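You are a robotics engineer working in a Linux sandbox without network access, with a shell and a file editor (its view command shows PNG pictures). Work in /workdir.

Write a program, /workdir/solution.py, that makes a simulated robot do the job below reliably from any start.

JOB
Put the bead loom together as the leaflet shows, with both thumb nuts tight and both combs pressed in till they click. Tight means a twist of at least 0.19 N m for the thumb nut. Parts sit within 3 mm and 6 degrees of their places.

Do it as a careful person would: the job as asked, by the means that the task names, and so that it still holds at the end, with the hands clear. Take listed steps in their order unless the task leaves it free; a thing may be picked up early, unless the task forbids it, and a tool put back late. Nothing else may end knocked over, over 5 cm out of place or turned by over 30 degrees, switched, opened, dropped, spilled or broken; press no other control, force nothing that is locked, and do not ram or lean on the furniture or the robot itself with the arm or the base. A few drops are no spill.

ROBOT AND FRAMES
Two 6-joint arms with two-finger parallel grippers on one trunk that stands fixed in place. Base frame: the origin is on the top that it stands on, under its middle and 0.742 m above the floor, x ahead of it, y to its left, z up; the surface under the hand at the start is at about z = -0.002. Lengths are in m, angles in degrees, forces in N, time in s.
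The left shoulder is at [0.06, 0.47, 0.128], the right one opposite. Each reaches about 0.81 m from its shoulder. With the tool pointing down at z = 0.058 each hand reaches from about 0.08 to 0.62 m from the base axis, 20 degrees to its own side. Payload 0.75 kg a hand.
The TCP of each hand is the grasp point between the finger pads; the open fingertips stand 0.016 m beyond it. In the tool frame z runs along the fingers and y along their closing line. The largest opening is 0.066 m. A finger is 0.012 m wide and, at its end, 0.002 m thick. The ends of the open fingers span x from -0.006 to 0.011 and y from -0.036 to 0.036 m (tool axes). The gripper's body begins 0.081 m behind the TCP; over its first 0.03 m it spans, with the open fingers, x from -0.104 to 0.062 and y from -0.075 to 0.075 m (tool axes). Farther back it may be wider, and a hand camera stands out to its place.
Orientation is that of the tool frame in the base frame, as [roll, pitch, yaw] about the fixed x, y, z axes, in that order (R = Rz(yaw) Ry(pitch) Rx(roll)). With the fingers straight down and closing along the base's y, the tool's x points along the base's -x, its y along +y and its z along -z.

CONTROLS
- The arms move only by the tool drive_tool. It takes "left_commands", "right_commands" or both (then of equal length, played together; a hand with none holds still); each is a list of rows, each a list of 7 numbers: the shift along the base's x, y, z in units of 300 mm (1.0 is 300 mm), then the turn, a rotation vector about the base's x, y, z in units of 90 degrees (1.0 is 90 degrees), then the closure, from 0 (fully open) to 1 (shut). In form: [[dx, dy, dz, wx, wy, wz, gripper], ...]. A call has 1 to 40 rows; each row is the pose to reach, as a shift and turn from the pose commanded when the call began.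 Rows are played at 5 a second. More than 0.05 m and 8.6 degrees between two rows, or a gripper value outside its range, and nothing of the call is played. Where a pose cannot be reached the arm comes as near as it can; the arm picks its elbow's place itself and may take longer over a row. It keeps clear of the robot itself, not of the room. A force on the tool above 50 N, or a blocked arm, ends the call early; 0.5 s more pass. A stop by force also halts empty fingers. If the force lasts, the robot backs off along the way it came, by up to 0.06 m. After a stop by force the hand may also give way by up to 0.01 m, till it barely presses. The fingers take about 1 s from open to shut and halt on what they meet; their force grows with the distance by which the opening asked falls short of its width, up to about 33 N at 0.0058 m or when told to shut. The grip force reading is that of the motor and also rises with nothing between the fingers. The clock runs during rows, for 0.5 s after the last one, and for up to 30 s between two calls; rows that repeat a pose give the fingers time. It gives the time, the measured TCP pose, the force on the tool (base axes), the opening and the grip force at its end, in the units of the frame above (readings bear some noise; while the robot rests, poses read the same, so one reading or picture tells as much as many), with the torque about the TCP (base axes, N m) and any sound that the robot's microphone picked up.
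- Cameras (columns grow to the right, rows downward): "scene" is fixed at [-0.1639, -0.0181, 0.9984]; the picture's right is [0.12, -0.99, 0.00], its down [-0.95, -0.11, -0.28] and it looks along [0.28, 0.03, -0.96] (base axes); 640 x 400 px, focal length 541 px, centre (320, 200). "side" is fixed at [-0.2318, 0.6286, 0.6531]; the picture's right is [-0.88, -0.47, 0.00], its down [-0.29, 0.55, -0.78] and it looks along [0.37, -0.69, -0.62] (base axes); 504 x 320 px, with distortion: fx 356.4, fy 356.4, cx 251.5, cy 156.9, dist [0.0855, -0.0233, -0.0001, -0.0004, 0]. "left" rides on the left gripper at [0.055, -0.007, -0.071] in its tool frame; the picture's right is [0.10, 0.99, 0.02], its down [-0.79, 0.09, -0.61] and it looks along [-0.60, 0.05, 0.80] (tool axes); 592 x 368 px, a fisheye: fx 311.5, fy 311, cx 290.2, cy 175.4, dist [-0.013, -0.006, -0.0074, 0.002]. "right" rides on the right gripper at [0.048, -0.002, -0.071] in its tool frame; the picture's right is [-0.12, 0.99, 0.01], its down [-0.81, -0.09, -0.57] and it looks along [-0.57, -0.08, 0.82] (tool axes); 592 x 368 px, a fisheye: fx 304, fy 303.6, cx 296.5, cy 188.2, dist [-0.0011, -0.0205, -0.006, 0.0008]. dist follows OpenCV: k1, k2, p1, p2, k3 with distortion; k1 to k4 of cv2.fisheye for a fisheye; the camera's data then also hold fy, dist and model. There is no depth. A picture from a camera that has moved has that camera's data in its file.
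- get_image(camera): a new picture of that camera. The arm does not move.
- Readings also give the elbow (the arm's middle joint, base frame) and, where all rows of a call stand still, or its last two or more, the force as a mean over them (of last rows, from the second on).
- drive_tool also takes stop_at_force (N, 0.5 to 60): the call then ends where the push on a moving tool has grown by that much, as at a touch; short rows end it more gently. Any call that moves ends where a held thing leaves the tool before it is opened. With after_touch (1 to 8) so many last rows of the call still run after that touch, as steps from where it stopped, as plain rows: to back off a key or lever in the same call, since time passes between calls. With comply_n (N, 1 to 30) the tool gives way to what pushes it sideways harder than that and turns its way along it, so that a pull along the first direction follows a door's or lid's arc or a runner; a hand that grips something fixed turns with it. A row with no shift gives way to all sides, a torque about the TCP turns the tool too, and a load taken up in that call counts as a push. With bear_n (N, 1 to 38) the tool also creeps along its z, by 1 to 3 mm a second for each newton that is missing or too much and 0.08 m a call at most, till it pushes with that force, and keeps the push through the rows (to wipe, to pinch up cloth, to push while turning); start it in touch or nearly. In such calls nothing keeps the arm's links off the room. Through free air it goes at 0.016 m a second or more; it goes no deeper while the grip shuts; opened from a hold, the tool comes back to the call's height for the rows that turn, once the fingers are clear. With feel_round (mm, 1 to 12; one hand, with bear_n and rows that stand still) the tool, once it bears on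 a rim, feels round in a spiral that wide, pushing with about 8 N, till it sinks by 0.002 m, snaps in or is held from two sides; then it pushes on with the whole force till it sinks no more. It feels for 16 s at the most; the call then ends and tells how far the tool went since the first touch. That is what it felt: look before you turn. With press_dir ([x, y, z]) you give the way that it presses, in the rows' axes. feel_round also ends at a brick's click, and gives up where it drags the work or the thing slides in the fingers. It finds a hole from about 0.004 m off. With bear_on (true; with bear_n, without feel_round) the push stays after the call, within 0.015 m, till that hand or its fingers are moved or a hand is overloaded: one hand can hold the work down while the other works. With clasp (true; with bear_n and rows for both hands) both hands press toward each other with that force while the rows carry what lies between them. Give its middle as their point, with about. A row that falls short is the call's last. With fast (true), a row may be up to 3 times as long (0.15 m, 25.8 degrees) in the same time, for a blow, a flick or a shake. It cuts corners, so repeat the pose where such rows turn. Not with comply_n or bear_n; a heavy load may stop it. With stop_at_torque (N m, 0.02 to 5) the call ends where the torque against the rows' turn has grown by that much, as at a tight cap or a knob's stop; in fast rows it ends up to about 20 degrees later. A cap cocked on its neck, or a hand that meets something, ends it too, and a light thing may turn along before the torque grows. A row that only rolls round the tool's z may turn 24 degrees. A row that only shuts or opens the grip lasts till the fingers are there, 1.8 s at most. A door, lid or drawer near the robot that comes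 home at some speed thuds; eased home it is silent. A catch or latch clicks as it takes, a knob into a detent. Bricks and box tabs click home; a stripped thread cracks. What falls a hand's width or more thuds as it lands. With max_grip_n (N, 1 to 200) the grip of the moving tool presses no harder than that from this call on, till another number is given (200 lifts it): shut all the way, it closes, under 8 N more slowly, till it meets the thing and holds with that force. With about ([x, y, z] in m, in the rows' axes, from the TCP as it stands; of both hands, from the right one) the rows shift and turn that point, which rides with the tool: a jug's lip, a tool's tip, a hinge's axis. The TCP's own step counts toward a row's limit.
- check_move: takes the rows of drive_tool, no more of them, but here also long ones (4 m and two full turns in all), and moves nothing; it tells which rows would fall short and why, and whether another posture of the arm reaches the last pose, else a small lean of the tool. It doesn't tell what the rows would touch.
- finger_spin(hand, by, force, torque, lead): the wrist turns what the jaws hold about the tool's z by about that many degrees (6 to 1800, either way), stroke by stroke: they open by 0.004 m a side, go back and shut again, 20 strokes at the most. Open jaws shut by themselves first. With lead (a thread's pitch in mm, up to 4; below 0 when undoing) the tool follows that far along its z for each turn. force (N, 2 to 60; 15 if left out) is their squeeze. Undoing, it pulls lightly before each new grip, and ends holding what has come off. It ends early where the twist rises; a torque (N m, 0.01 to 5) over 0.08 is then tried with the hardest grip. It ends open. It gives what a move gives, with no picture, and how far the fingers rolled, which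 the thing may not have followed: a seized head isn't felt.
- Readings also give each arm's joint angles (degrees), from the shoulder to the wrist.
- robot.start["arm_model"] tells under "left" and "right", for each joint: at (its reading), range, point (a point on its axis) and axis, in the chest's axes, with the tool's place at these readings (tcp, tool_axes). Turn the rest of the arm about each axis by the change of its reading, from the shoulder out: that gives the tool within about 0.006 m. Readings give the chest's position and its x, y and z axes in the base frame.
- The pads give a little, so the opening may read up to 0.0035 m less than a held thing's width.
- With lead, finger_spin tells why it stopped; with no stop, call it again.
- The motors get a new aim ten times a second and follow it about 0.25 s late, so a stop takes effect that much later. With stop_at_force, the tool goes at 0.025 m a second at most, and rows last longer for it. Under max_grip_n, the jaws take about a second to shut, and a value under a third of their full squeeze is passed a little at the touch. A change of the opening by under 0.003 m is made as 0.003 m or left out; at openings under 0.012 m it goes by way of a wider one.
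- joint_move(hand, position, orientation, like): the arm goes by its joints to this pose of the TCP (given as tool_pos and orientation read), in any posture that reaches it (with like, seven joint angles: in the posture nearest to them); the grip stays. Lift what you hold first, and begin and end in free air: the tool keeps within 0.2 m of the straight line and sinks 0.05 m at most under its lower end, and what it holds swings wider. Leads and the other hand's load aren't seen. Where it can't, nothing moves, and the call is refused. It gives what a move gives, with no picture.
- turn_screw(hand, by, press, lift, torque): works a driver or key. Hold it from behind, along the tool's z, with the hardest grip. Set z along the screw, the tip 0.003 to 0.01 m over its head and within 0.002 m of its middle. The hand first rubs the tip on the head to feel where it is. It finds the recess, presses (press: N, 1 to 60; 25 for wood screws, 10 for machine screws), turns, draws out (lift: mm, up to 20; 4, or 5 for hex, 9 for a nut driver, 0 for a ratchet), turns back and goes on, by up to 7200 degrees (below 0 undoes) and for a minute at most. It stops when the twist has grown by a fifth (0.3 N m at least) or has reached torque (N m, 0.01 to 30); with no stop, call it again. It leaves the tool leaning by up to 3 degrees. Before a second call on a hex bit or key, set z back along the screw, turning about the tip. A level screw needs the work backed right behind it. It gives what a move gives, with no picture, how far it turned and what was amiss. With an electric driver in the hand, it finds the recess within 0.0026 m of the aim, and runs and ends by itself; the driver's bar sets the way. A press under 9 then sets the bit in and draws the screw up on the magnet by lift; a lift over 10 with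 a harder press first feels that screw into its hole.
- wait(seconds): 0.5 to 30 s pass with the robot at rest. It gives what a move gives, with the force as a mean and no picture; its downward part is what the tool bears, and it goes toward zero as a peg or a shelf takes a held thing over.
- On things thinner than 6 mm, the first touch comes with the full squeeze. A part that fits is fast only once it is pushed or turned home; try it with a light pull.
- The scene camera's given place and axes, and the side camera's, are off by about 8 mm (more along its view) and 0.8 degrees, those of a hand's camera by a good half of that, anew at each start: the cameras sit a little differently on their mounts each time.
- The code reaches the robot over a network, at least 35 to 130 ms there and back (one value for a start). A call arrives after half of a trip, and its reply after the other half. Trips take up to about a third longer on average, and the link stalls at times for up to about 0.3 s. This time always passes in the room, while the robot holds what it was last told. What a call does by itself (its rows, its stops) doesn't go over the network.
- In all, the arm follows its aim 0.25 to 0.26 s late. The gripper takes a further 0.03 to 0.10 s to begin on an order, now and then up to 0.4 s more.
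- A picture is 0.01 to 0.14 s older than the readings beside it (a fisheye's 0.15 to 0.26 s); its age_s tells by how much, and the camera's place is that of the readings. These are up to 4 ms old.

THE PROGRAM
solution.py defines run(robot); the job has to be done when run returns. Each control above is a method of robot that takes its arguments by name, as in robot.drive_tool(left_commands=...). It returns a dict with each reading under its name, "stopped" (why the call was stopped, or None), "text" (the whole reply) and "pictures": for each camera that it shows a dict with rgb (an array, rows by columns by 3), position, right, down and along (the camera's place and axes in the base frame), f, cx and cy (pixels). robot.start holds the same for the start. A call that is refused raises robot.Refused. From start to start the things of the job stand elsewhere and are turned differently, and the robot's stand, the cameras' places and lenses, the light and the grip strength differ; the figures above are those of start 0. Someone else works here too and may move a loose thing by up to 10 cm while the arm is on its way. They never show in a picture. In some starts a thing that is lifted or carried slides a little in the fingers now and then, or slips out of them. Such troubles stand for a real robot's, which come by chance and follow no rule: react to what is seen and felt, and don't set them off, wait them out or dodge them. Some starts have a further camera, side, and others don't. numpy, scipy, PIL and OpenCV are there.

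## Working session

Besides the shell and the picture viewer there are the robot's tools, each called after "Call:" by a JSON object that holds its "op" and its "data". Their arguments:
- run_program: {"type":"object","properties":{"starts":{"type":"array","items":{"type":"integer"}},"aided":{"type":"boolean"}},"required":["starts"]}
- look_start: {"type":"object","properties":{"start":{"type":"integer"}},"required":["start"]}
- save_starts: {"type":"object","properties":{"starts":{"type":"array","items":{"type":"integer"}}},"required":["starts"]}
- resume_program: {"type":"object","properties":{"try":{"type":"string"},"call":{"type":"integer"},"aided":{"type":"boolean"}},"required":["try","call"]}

Start 0 reads:
time: 0.0
left_tool_pos: [0.3072, 0.177, 0.2601]
left_orientation: [179.5, -0.5, -180.0]
left_contact_force: [0.2, 0.6, -0.2]
left_moment: [-0.01, 0.01, -0.01]
left_grip_width: 0.0661
left_gripper_force: 0.1
left_joint angles: [49.8, 5.6, 0.0, 76.9, 0.1, 98.2, 49.8]
left_elbow: [0.1171, 0.4021, 0.4211]
right_tool_pos: [0.3396, -0.1007, 0.214]
right_orientation: [-179.5, -0.4, 180.0]
right_contact_force: [-0.1, 0.5, 0.7]
right_moment: [-0.01, -0.01, 0.01]
right_grip_width: 0.0661
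right_gripper_force: 0.0
right_joint angles: [52.8, 21.8, 0.0, 62.5, 0.1, 96.3, 52.8]
right_elbow: [0.161, -0.337, 0.384]
chest position: [-0.0001, -0.0001, 0.1282]
chest axes: [[1.0, 0.0, 0.0], [0.0, 1.0, 0.0], [0.0, 0.0, 1.0]]
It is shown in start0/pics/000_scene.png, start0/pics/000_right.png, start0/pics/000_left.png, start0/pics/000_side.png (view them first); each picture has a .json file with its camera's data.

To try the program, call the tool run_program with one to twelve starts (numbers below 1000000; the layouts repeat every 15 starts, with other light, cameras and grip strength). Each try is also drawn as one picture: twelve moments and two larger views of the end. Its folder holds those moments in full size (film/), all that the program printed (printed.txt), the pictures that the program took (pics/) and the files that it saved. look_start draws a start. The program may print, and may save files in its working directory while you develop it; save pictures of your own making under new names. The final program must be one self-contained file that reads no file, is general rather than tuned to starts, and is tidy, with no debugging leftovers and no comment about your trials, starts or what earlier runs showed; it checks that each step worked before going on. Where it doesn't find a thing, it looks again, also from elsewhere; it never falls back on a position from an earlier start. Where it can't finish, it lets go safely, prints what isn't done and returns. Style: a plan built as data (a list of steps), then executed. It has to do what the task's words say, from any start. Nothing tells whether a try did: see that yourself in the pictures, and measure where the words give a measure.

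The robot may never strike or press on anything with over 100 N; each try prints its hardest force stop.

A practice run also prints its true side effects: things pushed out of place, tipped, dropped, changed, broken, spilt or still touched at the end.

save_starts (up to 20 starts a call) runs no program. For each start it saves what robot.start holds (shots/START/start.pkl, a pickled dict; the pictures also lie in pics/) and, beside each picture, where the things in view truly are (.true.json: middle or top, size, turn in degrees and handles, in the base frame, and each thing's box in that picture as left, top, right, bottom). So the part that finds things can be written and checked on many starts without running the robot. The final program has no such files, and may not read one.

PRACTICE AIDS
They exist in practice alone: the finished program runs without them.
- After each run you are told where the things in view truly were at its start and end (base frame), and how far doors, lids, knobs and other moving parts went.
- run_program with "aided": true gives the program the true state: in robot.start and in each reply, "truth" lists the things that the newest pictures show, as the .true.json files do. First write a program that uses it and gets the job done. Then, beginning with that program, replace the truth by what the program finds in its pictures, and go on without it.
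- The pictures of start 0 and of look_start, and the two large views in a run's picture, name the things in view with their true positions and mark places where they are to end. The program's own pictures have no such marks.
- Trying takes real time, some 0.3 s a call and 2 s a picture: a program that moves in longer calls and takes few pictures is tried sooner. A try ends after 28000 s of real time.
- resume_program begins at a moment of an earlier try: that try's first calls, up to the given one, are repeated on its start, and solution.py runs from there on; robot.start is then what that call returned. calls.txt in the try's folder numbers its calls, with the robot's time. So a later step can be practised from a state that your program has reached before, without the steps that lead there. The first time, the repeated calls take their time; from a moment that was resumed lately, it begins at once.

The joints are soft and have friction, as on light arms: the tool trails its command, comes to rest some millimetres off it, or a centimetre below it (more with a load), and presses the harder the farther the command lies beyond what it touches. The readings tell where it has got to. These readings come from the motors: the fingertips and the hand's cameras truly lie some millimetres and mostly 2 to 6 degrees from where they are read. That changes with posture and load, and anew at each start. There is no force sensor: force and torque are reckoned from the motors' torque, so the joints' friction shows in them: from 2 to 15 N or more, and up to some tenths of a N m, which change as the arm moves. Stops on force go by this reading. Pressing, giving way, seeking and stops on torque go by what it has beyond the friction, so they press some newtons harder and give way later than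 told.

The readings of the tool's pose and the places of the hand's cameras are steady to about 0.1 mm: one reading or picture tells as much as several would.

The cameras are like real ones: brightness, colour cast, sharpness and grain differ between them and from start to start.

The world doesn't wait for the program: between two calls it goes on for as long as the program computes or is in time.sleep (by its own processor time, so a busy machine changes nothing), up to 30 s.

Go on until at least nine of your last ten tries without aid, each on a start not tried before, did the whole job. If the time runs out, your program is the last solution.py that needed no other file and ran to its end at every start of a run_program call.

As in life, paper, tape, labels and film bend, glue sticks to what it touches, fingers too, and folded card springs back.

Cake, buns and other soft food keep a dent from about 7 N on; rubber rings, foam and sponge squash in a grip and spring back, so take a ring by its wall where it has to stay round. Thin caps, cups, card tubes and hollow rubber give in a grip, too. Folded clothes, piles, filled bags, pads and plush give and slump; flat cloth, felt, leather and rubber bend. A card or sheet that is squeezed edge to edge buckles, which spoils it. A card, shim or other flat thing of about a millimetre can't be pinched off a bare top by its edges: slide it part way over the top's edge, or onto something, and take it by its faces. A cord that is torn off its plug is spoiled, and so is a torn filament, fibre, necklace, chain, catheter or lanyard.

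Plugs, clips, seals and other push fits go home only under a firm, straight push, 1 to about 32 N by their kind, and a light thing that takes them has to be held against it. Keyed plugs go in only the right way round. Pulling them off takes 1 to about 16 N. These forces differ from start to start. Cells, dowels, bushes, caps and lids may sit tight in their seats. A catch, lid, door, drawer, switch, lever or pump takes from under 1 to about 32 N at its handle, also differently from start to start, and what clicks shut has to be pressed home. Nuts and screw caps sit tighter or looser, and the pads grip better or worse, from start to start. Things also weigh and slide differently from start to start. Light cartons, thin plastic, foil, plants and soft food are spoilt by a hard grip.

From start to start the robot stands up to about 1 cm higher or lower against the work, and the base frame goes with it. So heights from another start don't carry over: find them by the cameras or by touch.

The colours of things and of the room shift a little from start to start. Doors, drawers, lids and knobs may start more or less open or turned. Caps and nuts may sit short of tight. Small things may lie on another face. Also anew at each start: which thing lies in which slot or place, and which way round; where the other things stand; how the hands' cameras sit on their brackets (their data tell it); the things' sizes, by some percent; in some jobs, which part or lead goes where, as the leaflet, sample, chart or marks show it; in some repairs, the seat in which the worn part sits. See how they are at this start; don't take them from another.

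```bash
cd /workdir; ls -laR . | head -50; for f in start0/pics/*.json; do echo $f; cat $f; echo; done; nproc; free -g
```

```text
.:
total 16
drwxr-xr-x  4 agent agent 4096 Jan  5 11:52 .
drwxr-xr-x 22 root  root  4096 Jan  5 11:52 ..
drwxr-xr-x  2 agent agent 4096 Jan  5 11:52 pics
drwxr-xr-x  3 agent agent 4096 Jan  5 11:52 start0

./pics:
total 8
drwxr-xr-x 2 agent agent 4096 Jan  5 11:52 .
drwxr-xr-x 4 agent agent 4096 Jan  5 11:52 ..

./start0:
total 12
drwxr-xr-x 3 agent agent 4096 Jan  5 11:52 .
drwxr-xr-x 4 agent agent 4096 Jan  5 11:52 ..
drwxr-xr-x 2 agent agent 4096 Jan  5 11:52 pics

./start0/pics:
total 1312
drwxr-xr-x 2 agent agent   4096 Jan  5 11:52 .
drwxr-xr-x 3 agent agent   4096 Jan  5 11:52 ..
-rw-r--r-- 1 agent agent    272 Jan  1  1970 000_left.json
-rw-r--r-- 1 agent agent 310628 Jan  1  1970 000_left.png
-rw-r--r-- 1 agent agent    276 Jan  1  1970 000_right.json
-rw-r--r-- 1 agent agent 369090 Jan  1  1970 000_right.png
-rw-r--r-- 1 agent agent    199 Jan  1  1970 000_scene.json
-rw-r--r-- 1 agent agent 361237 Jan  1  1970 000_scene.png
-rw-r--r-- 1 agent agent    278 Jan  1  1970 000_side.json
-rw-r--r-- 1 agent agent 267158 Jan  1  1970 000_side.png
start0/pics/000_left.json
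{"position": [0.2524, 0.17, 0.3313], "right": [-0.1031, 0.9947, -0.0052], "down": [0.7961, 0.0857, 0.5991], "along": [0.5964, 0.0575, -0.8006], "f": 311.5, "cx": 290.2, "cy": 175.4, "fy": 311.0, "dist": [-0.013, -0.006, -0.0074, 0.002], "model": "fisheye", "age_s": 0.173}
start0/pics/000_right.json
{"position": [0.2927, -0.1033, 0.285], "right": [0.1172, 0.9929, -0.0217], "down": [0.8178, -0.084, 0.5693], "along": [0.5635, -0.0844, -0.8218], "f": 304.0, "cx": 296.5, "cy": 188.2, "fy": 303.6, "dist": [-0.0011, -0.0205, -0.006, 0.0008], "model": "fisheye", "age_s": 0.246}
start0/pics/000_scene.json
{"position": [-0.1639, -0.0181, 0.9984], "right": [0.1195, -0.9928, 0.0], "down": [-0.9518, -0.1145, -0.2844], "along": [0.2824, 0.034, -0.9587], "f": 540.7, "cx": 320.0, "cy": 200.0, "age_s": 0.043}
start0/pics/000_side.json
{"position": [-0.2318, 0.6286, 0.6531], "right": [-0.8814, -0.4724, 0.0], "down": [-0.2933, 0.5471, -0.784], "along": [0.3704, -0.691, -0.6207], "f": 356.4, "cx": 251.5, "cy": 156.9, "fy": 356.4, "dist": [0.0855, -0.0233, -0.0001, -0.0004, 0], "model": "radial", "age_s": 0.081}
2
               total        used        free      shared  buff/cache   available
Mem:               3           0           3           0           0           3
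Swap:              0           0           0
```

View /workdir/start0/pics/000_scene.png

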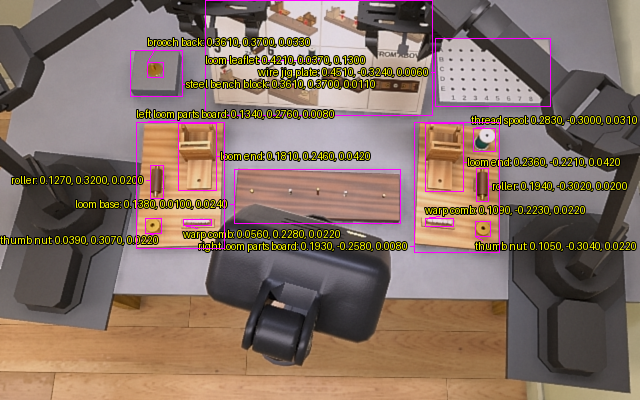

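View /workdir/start0/pics/000_right.png

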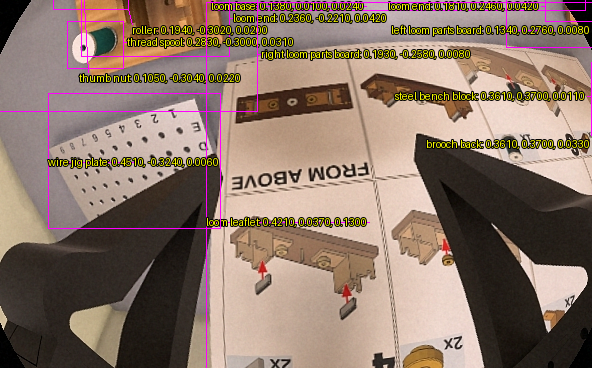

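View /workdir/start0/pics/000_left.png

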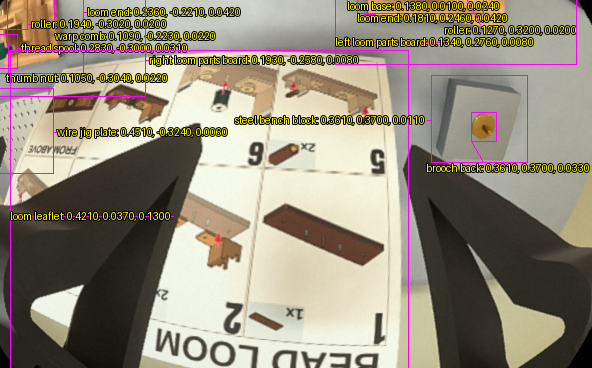

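View /workdir/start0/pics/000_side.png

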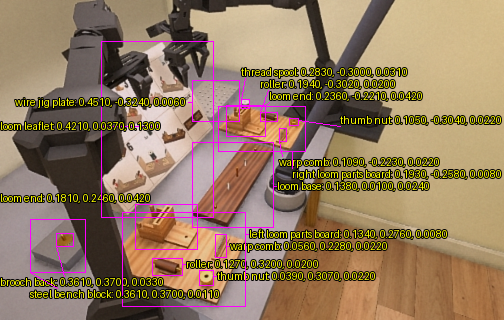

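Call:
{"op": "save_starts", "data": {"starts": [0,1,2,3,4,5,6,7,8,9,10,11,12,13,14]}}

```text
shots/0: start.pkl, pics/000_scene.true.json, pics/000_right.true.json, pics/000_left.true.json, pics/000_side.true.json
shots/1: start.pkl, pics/000_scene.true.json, pics/000_right.true.json, pics/000_left.true.json, pics/000_side.true.json
shots/2: start.pkl, pics/000_scene.true.json, pics/000_right.true.json, pics/000_left.true.json, pics/000_side.true.json
shots/3: start.pkl, pics/000_scene.true.json, pics/000_right.true.json, pics/000_left.true.json, pics/000_side.true.json
shots/4: start.pkl, pics/000_scene.true.json, pics/000_right.true.json, pics/000_left.true.json, pics/000_side.true.json
shots/5: start.pkl, pics/000_scene.true.json, pics/000_right.true.json, pics/000_left.true.json, pics/000_side.true.json
shots/6: start.pkl, pics/000_scene.true.json, pics/000_right.true.json, pics/000_left.true.json, pics/000_side.true.json
shots/7: start.pkl, pics/000_scene.true.json, pics/000_right.true.json, pics/000_left.true.json, pics/000_side.true.json
shots/8: start.pkl, pics/000_scene.true.json, pics/000_right.true.json, pics/000_left.true.json, pics/000_side.true.json
shots/9: start.pkl, pics/000_scene.true.json, pics/000_right.true.json, pics/000_left.true.json, pics/000_side.true.json
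shots/10: start.pkl, pics/000_scene.true.json, pics/000_right.true.json, pics/000_left.true.json, pics/000_side.true.json
shots/11: start.pkl, pics/000_scene.true.json, pics/000_right.true.json, pics/000_left.true.json, pics/000_side.true.json
shots/12: start.pkl, pics/000_scene.true.json, pics/000_right.true.json, pics/000_left.true.json, pics/000_side.true.json
shots/13: start.pkl, pics/000_scene.true.json, pics/000_right.true.json, pics/000_left.true.json, pics/000_side.true.json
shots/14: start.pkl, pics/000_scene.true.json, pics/000_right.true.json, pics/000_left.true.json, pics/000_side.true.json
```

```bash
cd /workdir; ls -R shots/0 shots/1; python3 -c "
import json,pickle
print(json.dumps(json.load(open('shots/0/pics/000_scene.true.json')),indent=None))
s=pickle.load(open('shots/0/start.pkl','rb'))
for k,v in s.items():
    if k=='pictures':
        for c,p in v.items(): print(c,{a:(b if a!='rgb' else b.shape) for a,b in p.items()})
    else: print(k,v)
"; python3 --version; pip list 2>/dev/null; which gcc g++ cc
```

```text
shots/0:
pics
start.pkl

shots/0/pics:
000_left.json
000_left.png
000_left.true.json
000_right.json
000_right.png
000_right.true.json
000_scene.json
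000_scene.png
000_scene.true.json
000_side.json
000_side.png
000_side.true.json

shots/1:
pics
start.pkl

shots/1/pics:
000_left.json
000_left.png
000_left.true.json
000_right.json
000_right.png
000_right.true.json
000_scene.json
000_scene.png
000_scene.true.json
000_side.json
000_side.png
000_side.true.json
{"time_s": 0.0, "things": [{"name": "loom base", "centre": [0.138, 0.01, 0.024], "size": [0.314, 0.094, 0.052], "yaw": -85.0, "tilt": 0, "foot_top_z": [-0.002, 0.05], "box": [234, 169, 400, 223]}, {"name": "loom end", "centre": [0.181, 0.246, 0.042], "size": [0.117, 0.059, 0.063], "yaw": 8.0, "tilt": 0, "foot_top_z": [0.01, 0.073], "box": [178, 123, 216, 190]}, {"name": "roller", "centre": [0.127, 0.32, 0.02], "size": [0.021, 0.063, 0.021], "yaw": -82.0, "tilt": 0, "foot_top_z": [0.01, 0.031], "box": [150, 165, 163, 198]}, {"name": "loom end", "centre": [0.236, -0.221, 0.042], "size": [0.117, 0.059, 0.063], "yaw": 1.0, "tilt": 0, "foot_top_z": [0.01, 0.073], "box": [425, 123, 463, 191]}, {"name": "roller", "centre": [0.194, -0.302, 0.02], "size": [0.021, 0.063, 0.021], "yaw": -89.0, "tilt": 0, "foot_top_z": [0.01, 0.031], "box": [476, 168, 488, 201]}, {"name": "thread spool", "centre": [0.283, -0.3, 0.031], "size": [0.029, 0.029, 0.042], "yaw": -89.0, "tilt": 0, "foot_top_z": [0.01, 0.052], "box": [473, 128, 495, 151]}, {"name": "warp comb", "centre": [0.056, 0.228, 0.022], "size": [0.005, 0.048, 0.023], "yaw": 8.0, "tilt": 0, "foot_top_z": [0.01, 0.033], "box": [183, 219, 211, 225]}, {"name": "thumb nut", "centre": [0.039, 0.307, 0.022], "size": [0.027, 0.027, 0.015], "yaw": 98.0, "tilt": 0, "foot_top_z": [0.014, 0.029], "box": [145, 218, 161, 233]}, {"name": "warp comb", "centre": [0.109, -0.223, 0.022], "size": [0.005, 0.048, 0.023], "yaw": 1.0, "tilt": 0, "foot_top_z":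 [0.01, 0.033], "box": [425, 218, 453, 226]}, {"name": "thumb nut", "centre": [0.105, -0.304, 0.022], "size": [0.027, 0.027, 0.015], "yaw": 91.0, "tilt": 0, "foot_top_z": [0.014, 0.029], "box": [475, 221, 490, 236]}, {"name": "loom leaflet", "centre": [0.421, 0.037, 0.13], "size": [0.42, 0.193, 0.265], "yaw": -87.0, "tilt": 0, "foot_top_z": [-0.002, 0.263], "box": [205, 0, 432, 115]}, {"name": "right loom parts board", "centre": [0.193, -0.258, 0.008], "size": [0.157, 0.252, 0.021], "yaw": -89.0, "tilt": 0, "foot_top_z": [-0.002, 0.018], "box": [414, 122, 499, 252]}, {"name": "brooch back", "centre": [0.361, 0.37, 0.033], "size": [0.032, 0.032, 0.031], "yaw": -84.0, "tilt": 0, "foot_top_z": [0.018, 0.048], "box": [147, 62, 163, 77]}, {"name": "left loom parts board", "centre": [0.134, 0.276, 0.008], "size": [0.157, 0.252, 0.021], "yaw": -82.0, "tilt": 0, "foot_top_z": [-0.002, 0.018], "box": [136, 122, 224, 248]}, {"name": "wire jig plate", "centre": [0.451, -0.324, 0.006], "size": [0.237, 0.148, 0.016], "yaw": -84.0, "tilt": 0, "foot_top_z": [-0.002, 0.014], "box": [435, 38, 550, 106]}, {"name": "steel bench block", "centre": [0.361, 0.37, 0.011], "size": [0.09, 0.09, 0.027], "yaw": -84.0, "tilt": 0, "foot_top_z": [-0.002, 0.025], "box": [130, 50, 182, 96]}]}
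stopped None
text time: 0.0
left_tool_pos: [0.3072, 0.177, 0.2601]
left_orientation: [179.5, -0.5, -180.0]
left_contact_force: [0.2, 0.6, -0.2]
left_moment: [-0.01, 0.01, -0.01]
left_grip_width: 0.0661
left_gripper_force: 0.1
left_joint angles: [49.8, 5.6, 0.0, 76.9, 0.1, 98.2, 49.8]
left_elbow: [0.1171, 0.4021, 0.4211]
right_tool_pos: [0.3396, -0.1007, 0.214]
right_orientation: [-179.5, -0.4, 180.0]
right_contact_force: [-0.1, 0.5, 0.7]
right_moment: [-0.01, -0.01, 0.01]
right_grip_width: 0.0661
right_gripper_force: 0.0
right_joint angles: [52.8, 21.8, 0.0, 62.5, 0.1, 96.3, 52.8]
right_elbow: [0.161, -0.337, 0.384]
chest position: [-0.0001, -0.0001, 0.1282]
chest axes: [[1.0, 0.0, 0.0], [0.0, 1.0, 0.0], [0.0, 0.0, 1.0]]
time 0.0
left_tool_pos [0.3072, 0.177, 0.2601]
left_orientation [179.5, -0.5, -180.0]
left_contact_force [0.2, 0.6, -0.2]
left_moment [-0.01, 0.01, -0.01]
left_grip_width 0.0661
left_gripper_force 0.1
left_joint angles [49.8, 5.6, 0.0, 76.9, 0.1, 98.2, 49.8]
left_elbow [0.1171, 0.4021, 0.4211]
right_tool_pos [0.3396, -0.1007, 0.214]
right_orientation [-179.5, -0.4, 180.0]
right_contact_force [-0.1, 0.5, 0.7]
right_moment [-0.01, -0.01, 0.01]
right_grip_width 0.0661
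right_gripper_force 0.0
right_joint angles [52.8, 21.8, 0.0, 62.5, 0.1, 96.3, 52.8]
right_elbow [0.161, -0.337, 0.384]
chest position [-0.0001, -0.0001, 0.1282]
chest axes [[1.0, 0.0, 0.0], [0.0, 1.0, 0.0], [0.0, 0.0, 1.0]]
scene {'position': array([-0.1639, -0.0181,  0.9984]), 'right': array([ 0.1195, -0.9928,  0.    ]), 'down': array([-0.9518, -0.1145, -0.2844]), 'along': array([ 0.2824,  0.034 , -0.9587]), 'f': 540.7, 'cx': 320.0, 'cy': 200.0, 'age_s': 0.043, 'rgb': (400, 640, 3)}
right {'position': array([ 0.2927, -0.1033,  0.285 ]), 'right': array([ 0.1172,  0.9929, -0.0217]), 'down': array([ 0.8178, -0.084 ,  0.5693]), 'along': array([ 0.5635, -0.0844, -0.8218]), 'f': 304.0, 'cx': 296.5, 'cy': 188.2, 'fy': 303.6, 'dist': array([-0.0011, -0.0205, -0.006 ,  0.0008]), 'model': 'fisheye', 'age_s': 0.246, 'rgb': (368, 592, 3)}
left {'position': array([0.2524, 0.17  , 0.3313]), 'right': array([-0.1031,  0.9947, -0.0052]), 'down': array([0.7961, 0.0857, 0.5991]), 'along': array([ 0.5964,  0.0575, -0.8006]), 'f': 311.5, 'cx': 290.2, 'cy': 175.4, 'fy': 311.0, 'dist': array([-0.013 , -0.006 , -0.0074,  0.002 ]), 'model': 'fisheye', 'age_s': 0.173, 'rgb': (368, 592, 3)}
side {'position': array([-0.2318,  0.6286,  0.6531]), 'right': array([-0.8814, -0.4724,  0.    ]), 'down': array([-0.2933,  0.5471, -0.784 ]), 'along': array([ 0.3704, -0.691 , -0.6207]), 'f': 356.4, 'cx': 251.5, 'cy': 156.9, 'fy': 356.4, 'dist': array([ 0.0855, -0.0233, -0.0001, -0.0004,  0.    ]), 'model': 'radial', 'age_s': 0.081, 'rgb': (320, 504, 3)}
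arm_model {'left': {'at': [49.81, 5.57, 0.0, 76.94, 0.11, 98.22, 49.76], 'range': [[-175.0, 175.0], [-104.0, 70.0], [0.0, 0.0], [2.0, 178.0], [-175.0, 175.0], [-105.0, 126.0], [-175.0, 175.0]], 'point': [[0.06, 0.47, -0.048], [0.06, 0.47, 0.0], [0.06, 0.47, 0.0], [0.117, 0.4025, 0.2928], [0.245, 0.251, 0.3189], [0.309, 0.1753, 0.3319], [0.308, 0.1762, 0.2272]], 'axis': [[0.0, 0.0, -1.0], [0.7639, 0.6453, 0.0], [0.0, 0.0, 0.0], [0.7639, 0.6453, 0.0], [-0.6398, 0.7574, -0.1303], [0.7641, 0.6452, -0.0019], [0.0098, -0.0086, 0.9999]], 'slides': [False, False, False, False, False, False, False], 'tcp': [0.3071, 0.177, 0.1322], 'tool_axes': [[-1.0, 0.0002, 0.009], [0.0003, 1.0, 0.0086], [-0.009, 0.0086, -0.9999]]}, 'right': {'at': [52.83, 21.84, 0.0, 62.51, 0.09, 96.33, 52.77], 'range': [[-175.0, 175.0], [-104.0, 70.0], [0.0, 0.0], [2.0, 178.0], [-175.0, 175.0], [-105.0, 126.0], [-175.0, 175.0]], 'point': [[0.06, -0.47, -0.048], [0.06, -0.47, 0.0], [0.06, -0.47, 0.0], [0.1608, -0.337, 0.2563], [0.2811, -0.1784, 0.276], [0.3412, -0.0991, 0.2859], [0.3403, -0.1, 0.1811]], 'axis': [[0.0, 0.0, 1.0], [-0.7969, 0.6042, 0.0], [0.0, 0.0, 0.0], [-0.7969, 0.6042, 0.0], [0.6012, 0.793, 0.0985], [-0.797, 0.604, 0.0016], [-0.0085, -0.0085, -0.9999]], 'slides': [False, False, False, False, False, False, False], 'tcp': [0.3396, -0.1008, 0.0861], 'tool_axes': [[-1.0, -0.0004, 0.0077], [-0.0004, 1.0, -0.0084], [-0.0077, -0.0085, -0.9999]]}}
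Python 3.13.15which: no gcc in (/usr/local/sbin:/usr/local/bin:/usr/sbin:/usr/bin:/sbin:/bin)
which: no g++ in (/usr/local/sbin:/usr/local/bin:/usr/sbin:/usr/bin:/sbin:/bin)
which: no cc in (/usr/local/sbin:/usr/local/bin:/usr/sbin:/usr/bin:/sbin:/bin)
```

```bash
cd /workdir; python3 -c "
import json,pickle
import numpy, scipy, cv2, PIL
print(numpy.__version__, scipy.__version__, cv2.__version__, PIL.__version__)
for i in range(15):
    s=pickle.load(open(f'shots/{i}/start.pkl','rb'))
    print('START',i, s['left_tool_pos'], s['right_tool_pos'], s['pictures']['scene']['position'], s['pictures']['scene']['f'])
    t=json.load(open(f'shots/{i}/pics/000_scene.true.json'))
    for th in t['things']:
        print('   ',th['name'].ljust(24),th['centre'],th['size'],th['yaw'],th['tilt'],th['foot_top_z'])
" > /tmp/all.txt; head -90 /tmp/all.txt; python3 - <<'E'
import pkgutil
print([m.name for m in pkgutil.iter_modules() if 'site-packages' in str(m.module_finder)])
E
python3 - <<'E'
from PIL import Image
W=Image.new('RGB',(640*3,400*3))
for i in range(9):
    W.paste(Image.open(f'/workdir/shots/{i}/pics/000_scene.png'),((i%3)*640,(i//3)*400))
W.save('/tmp/m1.png')
E
```

```text
2.3.5 1.16.1 4.12.0 12.3.0
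START 0 [0.3072, 0.177, 0.2601] [0.3396, -0.1007, 0.214] [-0.1639 -0.0181  0.9984] 540.7
    loom base                [0.138, 0.01, 0.024] [0.314, 0.094, 0.052] -85.0 0 [-0.002, 0.05]
    loom end                 [0.181, 0.246, 0.042] [0.117, 0.059, 0.063] 8.0 0 [0.01, 0.073]
    roller                   [0.127, 0.32, 0.02] [0.021, 0.063, 0.021] -82.0 0 [0.01, 0.031]
    loom end                 [0.236, -0.221, 0.042] [0.117, 0.059, 0.063] 1.0 0 [0.01, 0.073]
    roller                   [0.194, -0.302, 0.02] [0.021, 0.063, 0.021] -89.0 0 [0.01, 0.031]
    thread spool             [0.283, -0.3, 0.031] [0.029, 0.029, 0.042] -89.0 0 [0.01, 0.052]
    warp comb                [0.056, 0.228, 0.022] [0.005, 0.048, 0.023] 8.0 0 [0.01, 0.033]
    thumb nut                [0.039, 0.307, 0.022] [0.027, 0.027, 0.015] 98.0 0 [0.014, 0.029]
    warp comb                [0.109, -0.223, 0.022] [0.005, 0.048, 0.023] 1.0 0 [0.01, 0.033]
    thumb nut                [0.105, -0.304, 0.022] [0.027, 0.027, 0.015] 91.0 0 [0.014, 0.029]
    loom leaflet             [0.421, 0.037, 0.13] [0.42, 0.193, 0.265] -87.0 0 [-0.002, 0.263]
    right loom parts board   [0.193, -0.258, 0.008] [0.157, 0.252, 0.021] -89.0 0 [-0.002, 0.018]
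    brooch back              [0.361, 0.37, 0.033] [0.032, 0.032, 0.031] -84.0 0 [0.018, 0.048]
    left loom parts board    [0.134, 0.276, 0.008] [0.157, 0.252, 0.021] -82.0 0 [-0.002, 0.018]
    wire jig plate           [0.451, -0.324, 0.006] [0.237, 0.148, 0.016] -84.0 0 [-0.002, 0.014]
    steel bench block        [0.361, 0.37, 0.011] [0.09, 0.09, 0.027] -84.0 0 [-0.002, 0.025]
START 1 [0.3216, 0.1497, 0.2153] [0.3216, -0.1492, 0.2672] [-0.0783 -0.0248  1.0113] 547.3
    loom base                [0.153, -0.004, 0.023] [0.29, 0.087, 0.048] -84.0 0 [-0.001, 0.047]
    loom end                 [0.174, 0.241, 0.04] [0.108, 0.054, 0.058] 2.0 0 [0.011, 0.069]
    roller                   [0.132, 0.314, 0.02] [0.019, 0.058, 0.019] -88.0 0 [0.011, 0.03]
    loom end                 [0.212, -0.229, 0.04] [0.108, 0.054, 0.058] 4.0 0 [0.011, 0.069]
    roller                   [0.177, -0.306, 0.02] [0.019, 0.058, 0.019] -86.0 0 [0.011, 0.03]
    thread spool             [0.259, -0.301, 0.03] [0.027, 0.027, 0.039] -86.0 0 [0.011, 0.049]
    warp comb                [0.057, 0.237, 0.021] [0.005, 0.045, 0.021] 2.0 0 [0.011, 0.032]
    thumb nut                [0.05, 0.311, 0.021] [0.025, 0.025, 0.014] 92.0 0 [0.015, 0.028]
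    warp comb                [0.095, -0.236, 0.021] [0.005, 0.045, 0.021] 4.0 0 [0.011, 0.032]
    thumb nut                [0.095, -0.311, 0.021] [0.025, 0.025, 0.014] 94.0 0 [0.015, 0.028]
    loom leaflet             [0.408, 0.047, 0.132] [0.42, 0.193, 0.265] -88.0 0 [-0.001, 0.264]
    brooch back              [0.376, 0.359, 0.033] [0.031, 0.031, 0.03] -86.0 0 [0.019, 0.048]
    steel bench block        [0.376, 0.359, 0.012] [0.088, 0.088, 0.026] -86.0 0 [-0.001, 0.025]
    left loom parts board    [0.134, 0.274, 0.009] [0.145, 0.232, 0.019] -88.0 0 [-0.001, 0.018]
    right loom parts board   [0.175, -0.265, 0.009] [0.145, 0.232, 0.019] -86.0 0 [-0.001, 0.018]
    wire jig plate           [0.44, -0.339, 0.007] [0.235, 0.147, 0.016] -86.0 0 [-0.001, 0.015]
START 2 [0.3327, 0.1218, 0.2166] [0.3191, -0.1539, 0.2162] [0.1107 0.0752 1.0296] 407.5
    loom base                [0.15, -0.029, 0.025] [0.299, 0.09, 0.05] -88.0 0 [0.0, 0.05]
    loom end                 [0.179, 0.238, 0.042] [0.112, 0.056, 0.06] -4.0 0 [0.012, 0.072]
    roller                   [0.144, 0.317, 0.022] [0.02, 0.06, 0.02] -94.0 0 [0.012, 0.031]
    loom end                 [0.212, -0.233, 0.042] [0.112, 0.056, 0.06] 3.0 0 [0.012, 0.072]
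    roller                   [0.175, -0.311, 0.022] [0.02, 0.06, 0.02] -87.0 0 [0.012, 0.031]
    thread spool             [0.26, -0.307, 0.032] [0.028, 0.028, 0.04] -87.0 0 [0.012, 0.052]
    warp comb                [0.059, 0.247, 0.023] [0.005, 0.046, 0.022] -4.0 0 [0.012, 0.034]
    thumb nut                [0.06, 0.323, 0.023] [0.026, 0.026, 0.014] 86.0 0 [0.016, 0.03]
    warp comb                [0.092, -0.238, 0.023] [0.005, 0.046, 0.022] 3.0 0 [0.012, 0.034]
    thumb nut                [0.09, -0.315, 0.023] [0.026, 0.026, 0.014] 93.0 0 [0.016, 0.03]
    loom leaflet             [0.417, 0.005, 0.132] [0.42, 0.193, 0.265] -83.0 0 [0.0, 0.265]
    right loom parts board   [0.173, -0.269, 0.01] [0.149, 0.239, 0.02] -87.0 0 [0.0, 0.02]
    brooch back              [0.385, 0.351, 0.037] [0.034, 0.034, 0.032] -87.0 0 [0.021, 0.053]
    steel bench block        [0.385, 0.351, 0.014] [0.095, 0.095, 0.029] -87.0 0 [0.0, 0.028]
    wire jig plate           [0.437, -0.347, 0.008] [0.224, 0.14, 0.016] -87.0 0 [0.0, 0.015]
    left loom parts board    [0.141, 0.276, 0.01] [0.149, 0.239, 0.02] -94.0 0 [0.0, 0.02]
START 3 [0.3302, 0.1282, 0.2108] [0.3299, -0.1295, 0.2424] [-0.2161  0.2625  1.3054] 549.5
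    loom base                [0.194, 0.011, 0.019] [0.294, 0.088, 0.049] -97.0 0 [-0.005, 0.044]
    loom end                 [0.222, 0.254, 0.036] [0.11, 0.055, 0.059] 4.0 0 [0.007, 0.065]
    roller                   [0.176, 0.327, 0.016] [0.019, 0.059, 0.019] -86.0 0 [0.007, 0.026]
    loom end                 [0.198, -0.245, 0.036] [0.11, 0.055, 0.059] 2.0 0 [0.007, 0.065]
    roller                   [0.16, -0.321, 0.016] [0.019, 0.059, 0.019] -88.0 0 [0.007, 0.026]
    thread spool             [0.244, -0.319, 0.026] [0.027, 0.027, 0.039] -88.0 0 [0.007, 0.046]
    warp comb                [0.103, 0.246, 0.017] [0.005, 0.045, 0.022] 4.0 0 [0.007, 0.028]
    thumb nut                [0.093, 0.321, 0.017] [0.026, 0.026, 0.014] 94.0 0 [0.011, 0.024]
    warp comb                [0.079, -0.248, 0.017] [0.005, 0.045, 0.022] 2.0 0 [0.007, 0.028]
    thumb nut                [0.077, -0.324, 0.017] [0.026, 0.026, 0.014] 92.0 0 [0.011, 0.024]
    loom leaflet             [0.415, -0.008, 0.127] [0.42, 0.193, 0.265] -91.0 0 [-0.005, 0.26]
    brooch back              [0.398, 0.326, 0.033] [0.034, 0.034, 0.033] -91.0 0 [0.016, 0.049]
    steel bench block        [0.398, 0.326, 0.009] [0.097, 0.097, 0.029] -91.0 0 [-0.005, 0.024]
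    left loom parts board    [0.179, 0.286, 0.005] [0.147, 0.236, 0.02] -86.0 0 [-0.005, 0.014]
    right loom parts board   [0.159, -0.28, 0.005] [0.147, 0.236, 0.02] -88.0 0 [-0.005, 0.014]
    wire jig plate           [0.407, -0.374, 0.003] [0.223, 0.139, 0.015] -91.0 0 [-0.005, 0.01]
START 4 [0.3404, 0.0989, 0.2103] [0.371, -0.1934, 0.2112] [-0.0714 -0.0281  1.0074] 545.5
    loom base                [0.201, -0.007, 0.02] [0.32, 0.096, 0.053] -89.0 0 [-0.006, 0.047]
    loom end                 [0.23, 0.218, 0.039] [0.119, 0.06, 0.064] -5.0 0 [0.007, 0.071]
    roller                   [0.193, 0.303, 0.017] [0.021, 0.064, 0.021] -95.0 0 [0.007, 0.028]
    loom end                 [0.206, -0.252, 0.039] [0.119, 0.06, 0.064] -3.0 0 [0.007, 0.071]
    roller                   [0.158, -0.332, 0.017] [0.021, 0.064, 0.021] -93.0 0 [0.007, 0.028]
    thread spool             [0.249, -0.337, 0.028] [0.03, 0.03, 0.043] -93.0 0 [0.007, 0.049]
    warp comb                [0.102, 0.228, 0.018] [0.005, 0.049, 0.023] -5.0 0 [0.007, 0.03]
    thumb nut                [0.103, 0.31, 0.018] [0.028, 0.028, 0.015] 85.0 0 [0.011, 0.026]
    warp comb                [0.078, -0.245, 0.018] [0.005, 0.049, 0.023] -3.0 0 [0.007, 0.03]
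    thumb nut                [0.068, -0.327, 0.018] [0.028, 0.028, 0.015] 87.0 0 [0.011, 0.026]
    loom leaflet             [0.427, -0.039, 0.126] [0.42, 0.193, 0.265] -95.0 0 [-0.006, 0.259]
    brooch back              [0.425, 0.302, 0.03] [0.033, 0.033, 0.031] -95.0 0 [0.014, 0.045]
    wire jig plate           [0.387, -0.397, 0.001] [0.213, 0.133, 0.015] -95.0 0 [-0.006, 0.009]
    steel bench block        [0.425, 0.302, 0.008] [0.092, 0.092, 0.027] -95.0 0 [-0.006, 0.021]
    left loom parts board    [0.19, 0.259, 0.004] [0.16, 0.256, 0.021] -95.0 0 [-0.006, 0.015]
    right loom parts board   [0.161, -0.287, 0.004] [0.16, 0.256, 0.021] -93.0 0 [-0.006, 0.015]
START 5 [0.3265, 0.1368, 0.2155] [0.3324, -0.1233, 0.2154] [-0.1542 -0.205   0.9845] 440.3
    loom base                [0.123, -0.005, 0.025] [0.309, 0.093, 0.051] -96.0 0 [-0.001, 0.05]
    loom end                 [0.193, 0.221, 0.042] [0.115, 0.058, 0.062] -11.0 0 [0.011, 0.073]
    roller                   [0.167, 0.307, 0.021] [0.02, 0.062, 0.02] -101.0 0 [0.011, 0.032]
['OpenGL', 'PIL', 'absl', 'etils', 'fsspec', 'glfw', 'importlib_resources', 'mujoco', 'numpy', 'scipy', 'typing_extensions', 'zipp']
```

View /tmp/m1.png

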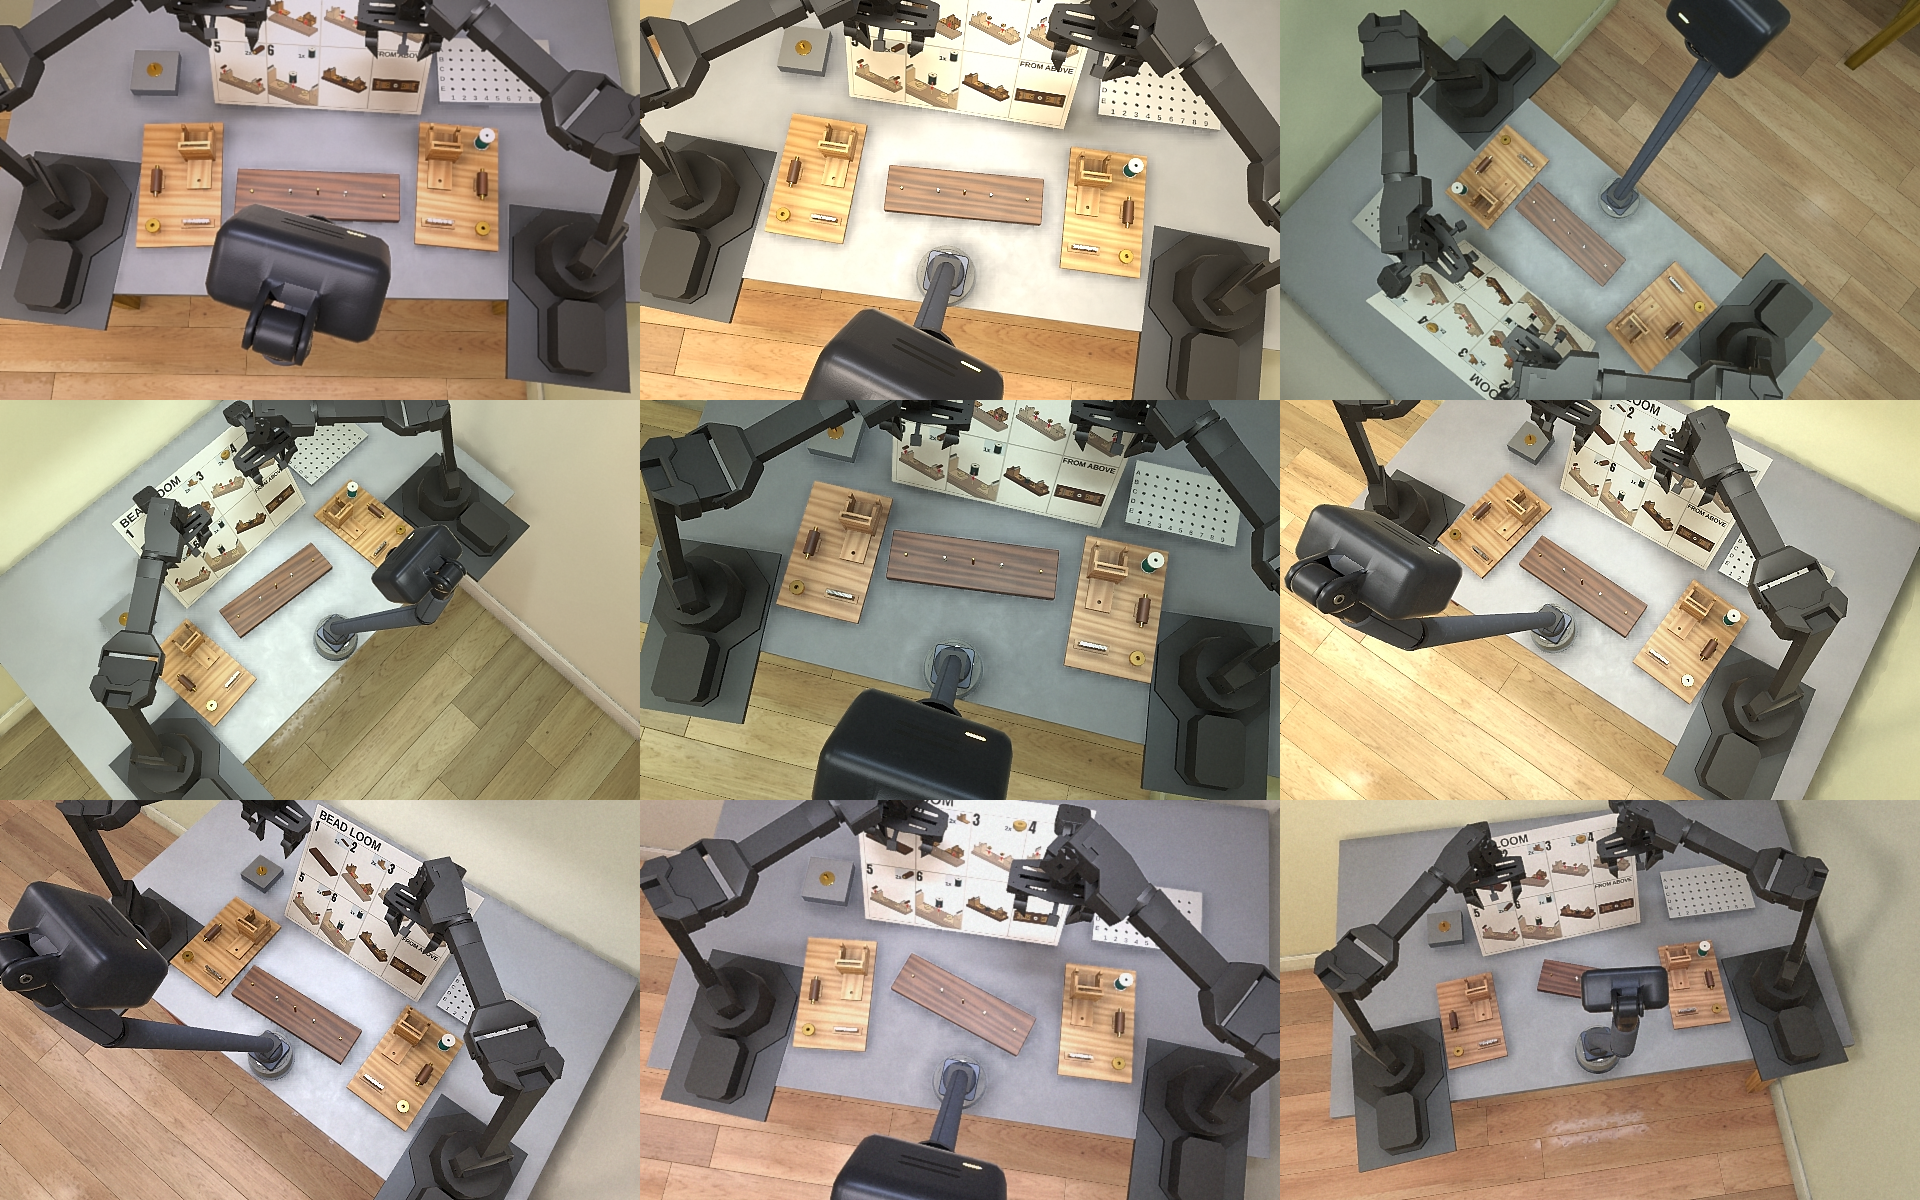

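```bash
cd /workdir; grep -E "START|loom base|board|leaflet|spool" /tmp/all.txt | tail -62; python3 - <<'E'
from PIL import Image
W=Image.new('RGB',(640*3,400*2))
for i in range(6):
    W.paste(Image.open(f'/workdir/shots/{i+9}/pics/000_scene.png'),((i%3)*640,(i//3)*400))
W.save('/tmp/m1.png')
E
```

```text
    left loom parts board    [0.19, 0.259, 0.004] [0.16, 0.256, 0.021] -95.0 0 [-0.006, 0.015]
    right loom parts board   [0.161, -0.287, 0.004] [0.16, 0.256, 0.021] -93.0 0 [-0.006, 0.015]
START 5 [0.3265, 0.1368, 0.2155] [0.3324, -0.1233, 0.2154] [-0.1542 -0.205   0.9845] 440.3
    loom base                [0.123, -0.005, 0.025] [0.309, 0.093, 0.051] -96.0 0 [-0.001, 0.05]
    thread spool             [0.214, -0.342, 0.032] [0.029, 0.029, 0.041] -98.0 0 [0.011, 0.052]
    loom leaflet             [0.409, -0.038, 0.131] [0.42, 0.193, 0.265] -93.0 0 [-0.001, 0.264]
    left loom parts board    [0.158, 0.264, 0.009] [0.154, 0.247, 0.021] -101.0 0 [-0.001, 0.019]
    right loom parts board   [0.133, -0.287, 0.009] [0.154, 0.247, 0.021] -98.0 0 [-0.001, 0.019]
START 6 [0.2957, 0.1962, 0.306] [0.333, -0.1212, 0.215] [-0.1433 -0.2496  0.9688] 424.0
    loom base                [0.118, 0.021, 0.025] [0.318, 0.095, 0.053] -86.0 0 [-0.002, 0.051]
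    thread spool             [0.263, -0.307, 0.032] [0.03, 0.03, 0.042] -90.0 0 [0.011, 0.053]
    loom leaflet             [0.417, 0.011, 0.131] [0.42, 0.193, 0.265] -90.0 0 [-0.002, 0.263]
    right loom parts board   [0.174, -0.262, 0.009] [0.159, 0.254, 0.021] -90.0 0 [-0.002, 0.019]
    left loom parts board    [0.16, 0.282, 0.009] [0.159, 0.254, 0.021] -90.0 0 [-0.002, 0.019]
START 7 [0.3764, 0.1825, 0.2129] [0.2762, -0.0884, 0.2662] [-0.0719 -0.0137  0.9974] 487.2
    loom base                [0.157, 0.026, 0.022] [0.296, 0.089, 0.049] -107.0 0 [-0.003, 0.046]
    thread spool             [0.266, -0.288, 0.029] [0.028, 0.028, 0.039] -85.0 0 [0.009, 0.048]
    loom leaflet             [0.41, 0.069, 0.13] [0.42, 0.193, 0.265] -87.0 0 [-0.003, 0.262]
    right loom parts board   [0.179, -0.254, 0.007] [0.148, 0.237, 0.02] -85.0 0 [-0.003, 0.017]
    left loom parts board    [0.126, 0.29, 0.007] [0.148, 0.237, 0.02] -82.0 0 [-0.003, 0.017]
START 8 [0.3192, 0.1548, 0.2336] [0.3197, -0.1526, 0.2524] [-0.3534  0.0828  1.284 ] 549.5
    loom base                [0.169, -0.032, 0.014] [0.283, 0.085, 0.047] -113.0 0 [-0.009, 0.038]
    thread spool             [0.196, -0.319, 0.021] [0.026, 0.026, 0.038] -95.0 0 [0.002, 0.039]
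    loom leaflet             [0.411, 0.025, 0.123] [0.42, 0.193, 0.265] -89.0 0 [-0.009, 0.256]
    left loom parts board    [0.147, 0.287, 0.0] [0.141, 0.226, 0.019] -89.0 0 [-0.009, 0.009]
    right loom parts board   [0.119, -0.273, 0.0] [0.141, 0.226, 0.019] -95.0 0 [-0.009, 0.009]
START 9 [0.3197, 0.1528, 0.2148] [0.2639, -0.1208, 0.2147] [-0.1306 -0.0184  0.998 ] 508.0
    loom base                [0.17, -0.005, 0.023] [0.296, 0.089, 0.049] -66.0 0 [-0.002, 0.047]
    thread spool             [0.246, -0.31, 0.03] [0.028, 0.028, 0.039] -84.0 0 [0.01, 0.049]
    loom leaflet             [0.385, 0.0, 0.131] [0.42, 0.193, 0.265] -82.0 0 [-0.002, 0.263]
    right loom parts board   [0.158, -0.277, 0.008] [0.148, 0.236, 0.02] -84.0 0 [-0.002, 0.018]
    left loom parts board    [0.11, 0.278, 0.008] [0.148, 0.236, 0.02] -77.0 0 [-0.002, 0.018]
START 10 [0.3312, 0.2563, 0.2563] [0.3407, -0.0977, 0.2372] [-0.1464  0.2214  0.9598] 425.9
    loom base                [0.162, 0.03, 0.018] [0.278, 0.083, 0.046] -67.0 0 [-0.006, 0.041]
    thread spool             [0.216, -0.31, 0.024] [0.026, 0.026, 0.037] -93.0 0 [0.006, 0.043]
    loom leaflet             [0.401, 0.009, 0.127] [0.42, 0.193, 0.265] -91.0 0 [-0.006, 0.26]
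    left loom parts board    [0.167, 0.295, 0.004] [0.139, 0.222, 0.019] -92.0 0 [-0.006, 0.013]
    right loom parts board   [0.139, -0.267, 0.004] [0.139, 0.222, 0.019] -93.0 0 [-0.006, 0.013]
START 11 [0.3347, 0.1159, 0.2142] [0.3239, -0.1441, 0.2157] [0.0198 0.0332 1.0302] 384.7
    loom base                [0.183, -0.001, 0.024] [0.324, 0.097, 0.054] -99.0 0 [-0.003, 0.052]
    thread spool             [0.228, -0.327, 0.032] [0.03, 0.03, 0.043] -94.0 0 [0.01, 0.054]
    loom leaflet             [0.42, -0.034, 0.13] [0.42, 0.193, 0.265] -91.0 0 [-0.003, 0.263]
    left loom parts board    [0.181, 0.272, 0.008] [0.162, 0.26, 0.022] -93.0 0 [-0.003, 0.019]
    right loom parts board   [0.139, -0.276, 0.008] [0.162, 0.26, 0.022] -94.0 0 [-0.003, 0.019]
START 12 [0.3717, 0.1926, 0.2153] [0.3409, -0.0962, 0.2154] [-0.3255 -0.023   1.3011] 549.5
    loom base                [0.157, 0.012, 0.025] [0.315, 0.094, 0.052] -112.0 0 [-0.002, 0.051]
    thread spool             [0.203, -0.333, 0.032] [0.029, 0.029, 0.042] -96.0 0 [0.011, 0.053]
    loom leaflet             [0.411, 0.01, 0.131] [0.42, 0.193, 0.265] -91.0 0 [-0.002, 0.264]
    left loom parts board    [0.167, 0.28, 0.009] [0.157, 0.252, 0.021] -93.0 0 [-0.002, 0.019]
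    right loom parts board   [0.119, -0.28, 0.009] [0.157, 0.252, 0.021] -96.0 0 [-0.002, 0.019]
START 13 [0.3229, 0.1469, 0.217] [0.335, -0.114, 0.2153] [-0.1366 -0.0837  0.9933] 453.2
    loom base                [0.128, 0.012, 0.026] [0.322, 0.097, 0.054] -97.0 0 [-0.001, 0.053]
    thread spool             [0.231, -0.312, 0.033] [0.03, 0.03, 0.043] -96.0 0 [0.012, 0.055]
    loom leaflet             [0.421, -0.009, 0.132] [0.42, 0.193, 0.265] -93.0 0 [-0.001, 0.264]
    left loom parts board    [0.187, 0.284, 0.01] [0.161, 0.257, 0.021] -88.0 0 [-0.001, 0.02]
    right loom parts board   [0.144, -0.258, 0.01] [0.161, 0.257, 0.021] -96.0 0 [-0.001, 0.02]
START 14 [0.353, 0.226, 0.2499] [0.337, -0.1071, 0.2127] [-0.1643 -0.0125  0.9742] 473.9
    loom base                [0.178, 0.023, 0.021] [0.297, 0.089, 0.049] -98.0 0 [-0.003, 0.046]
    thread spool             [0.215, -0.295, 0.028] [0.028, 0.028, 0.04] -92.0 0 [0.008, 0.048]
    loom leaflet             [0.421, 0.024, 0.129] [0.42, 0.193, 0.265] -93.0 0 [-0.003, 0.262]
    left loom parts board    [0.182, 0.299, 0.006] [0.148, 0.237, 0.02] -86.0 0 [-0.003, 0.016]
    right loom parts board   [0.132, -0.251, 0.006] [0.148, 0.237, 0.02] -92.0 0 [-0.003, 0.016]
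```

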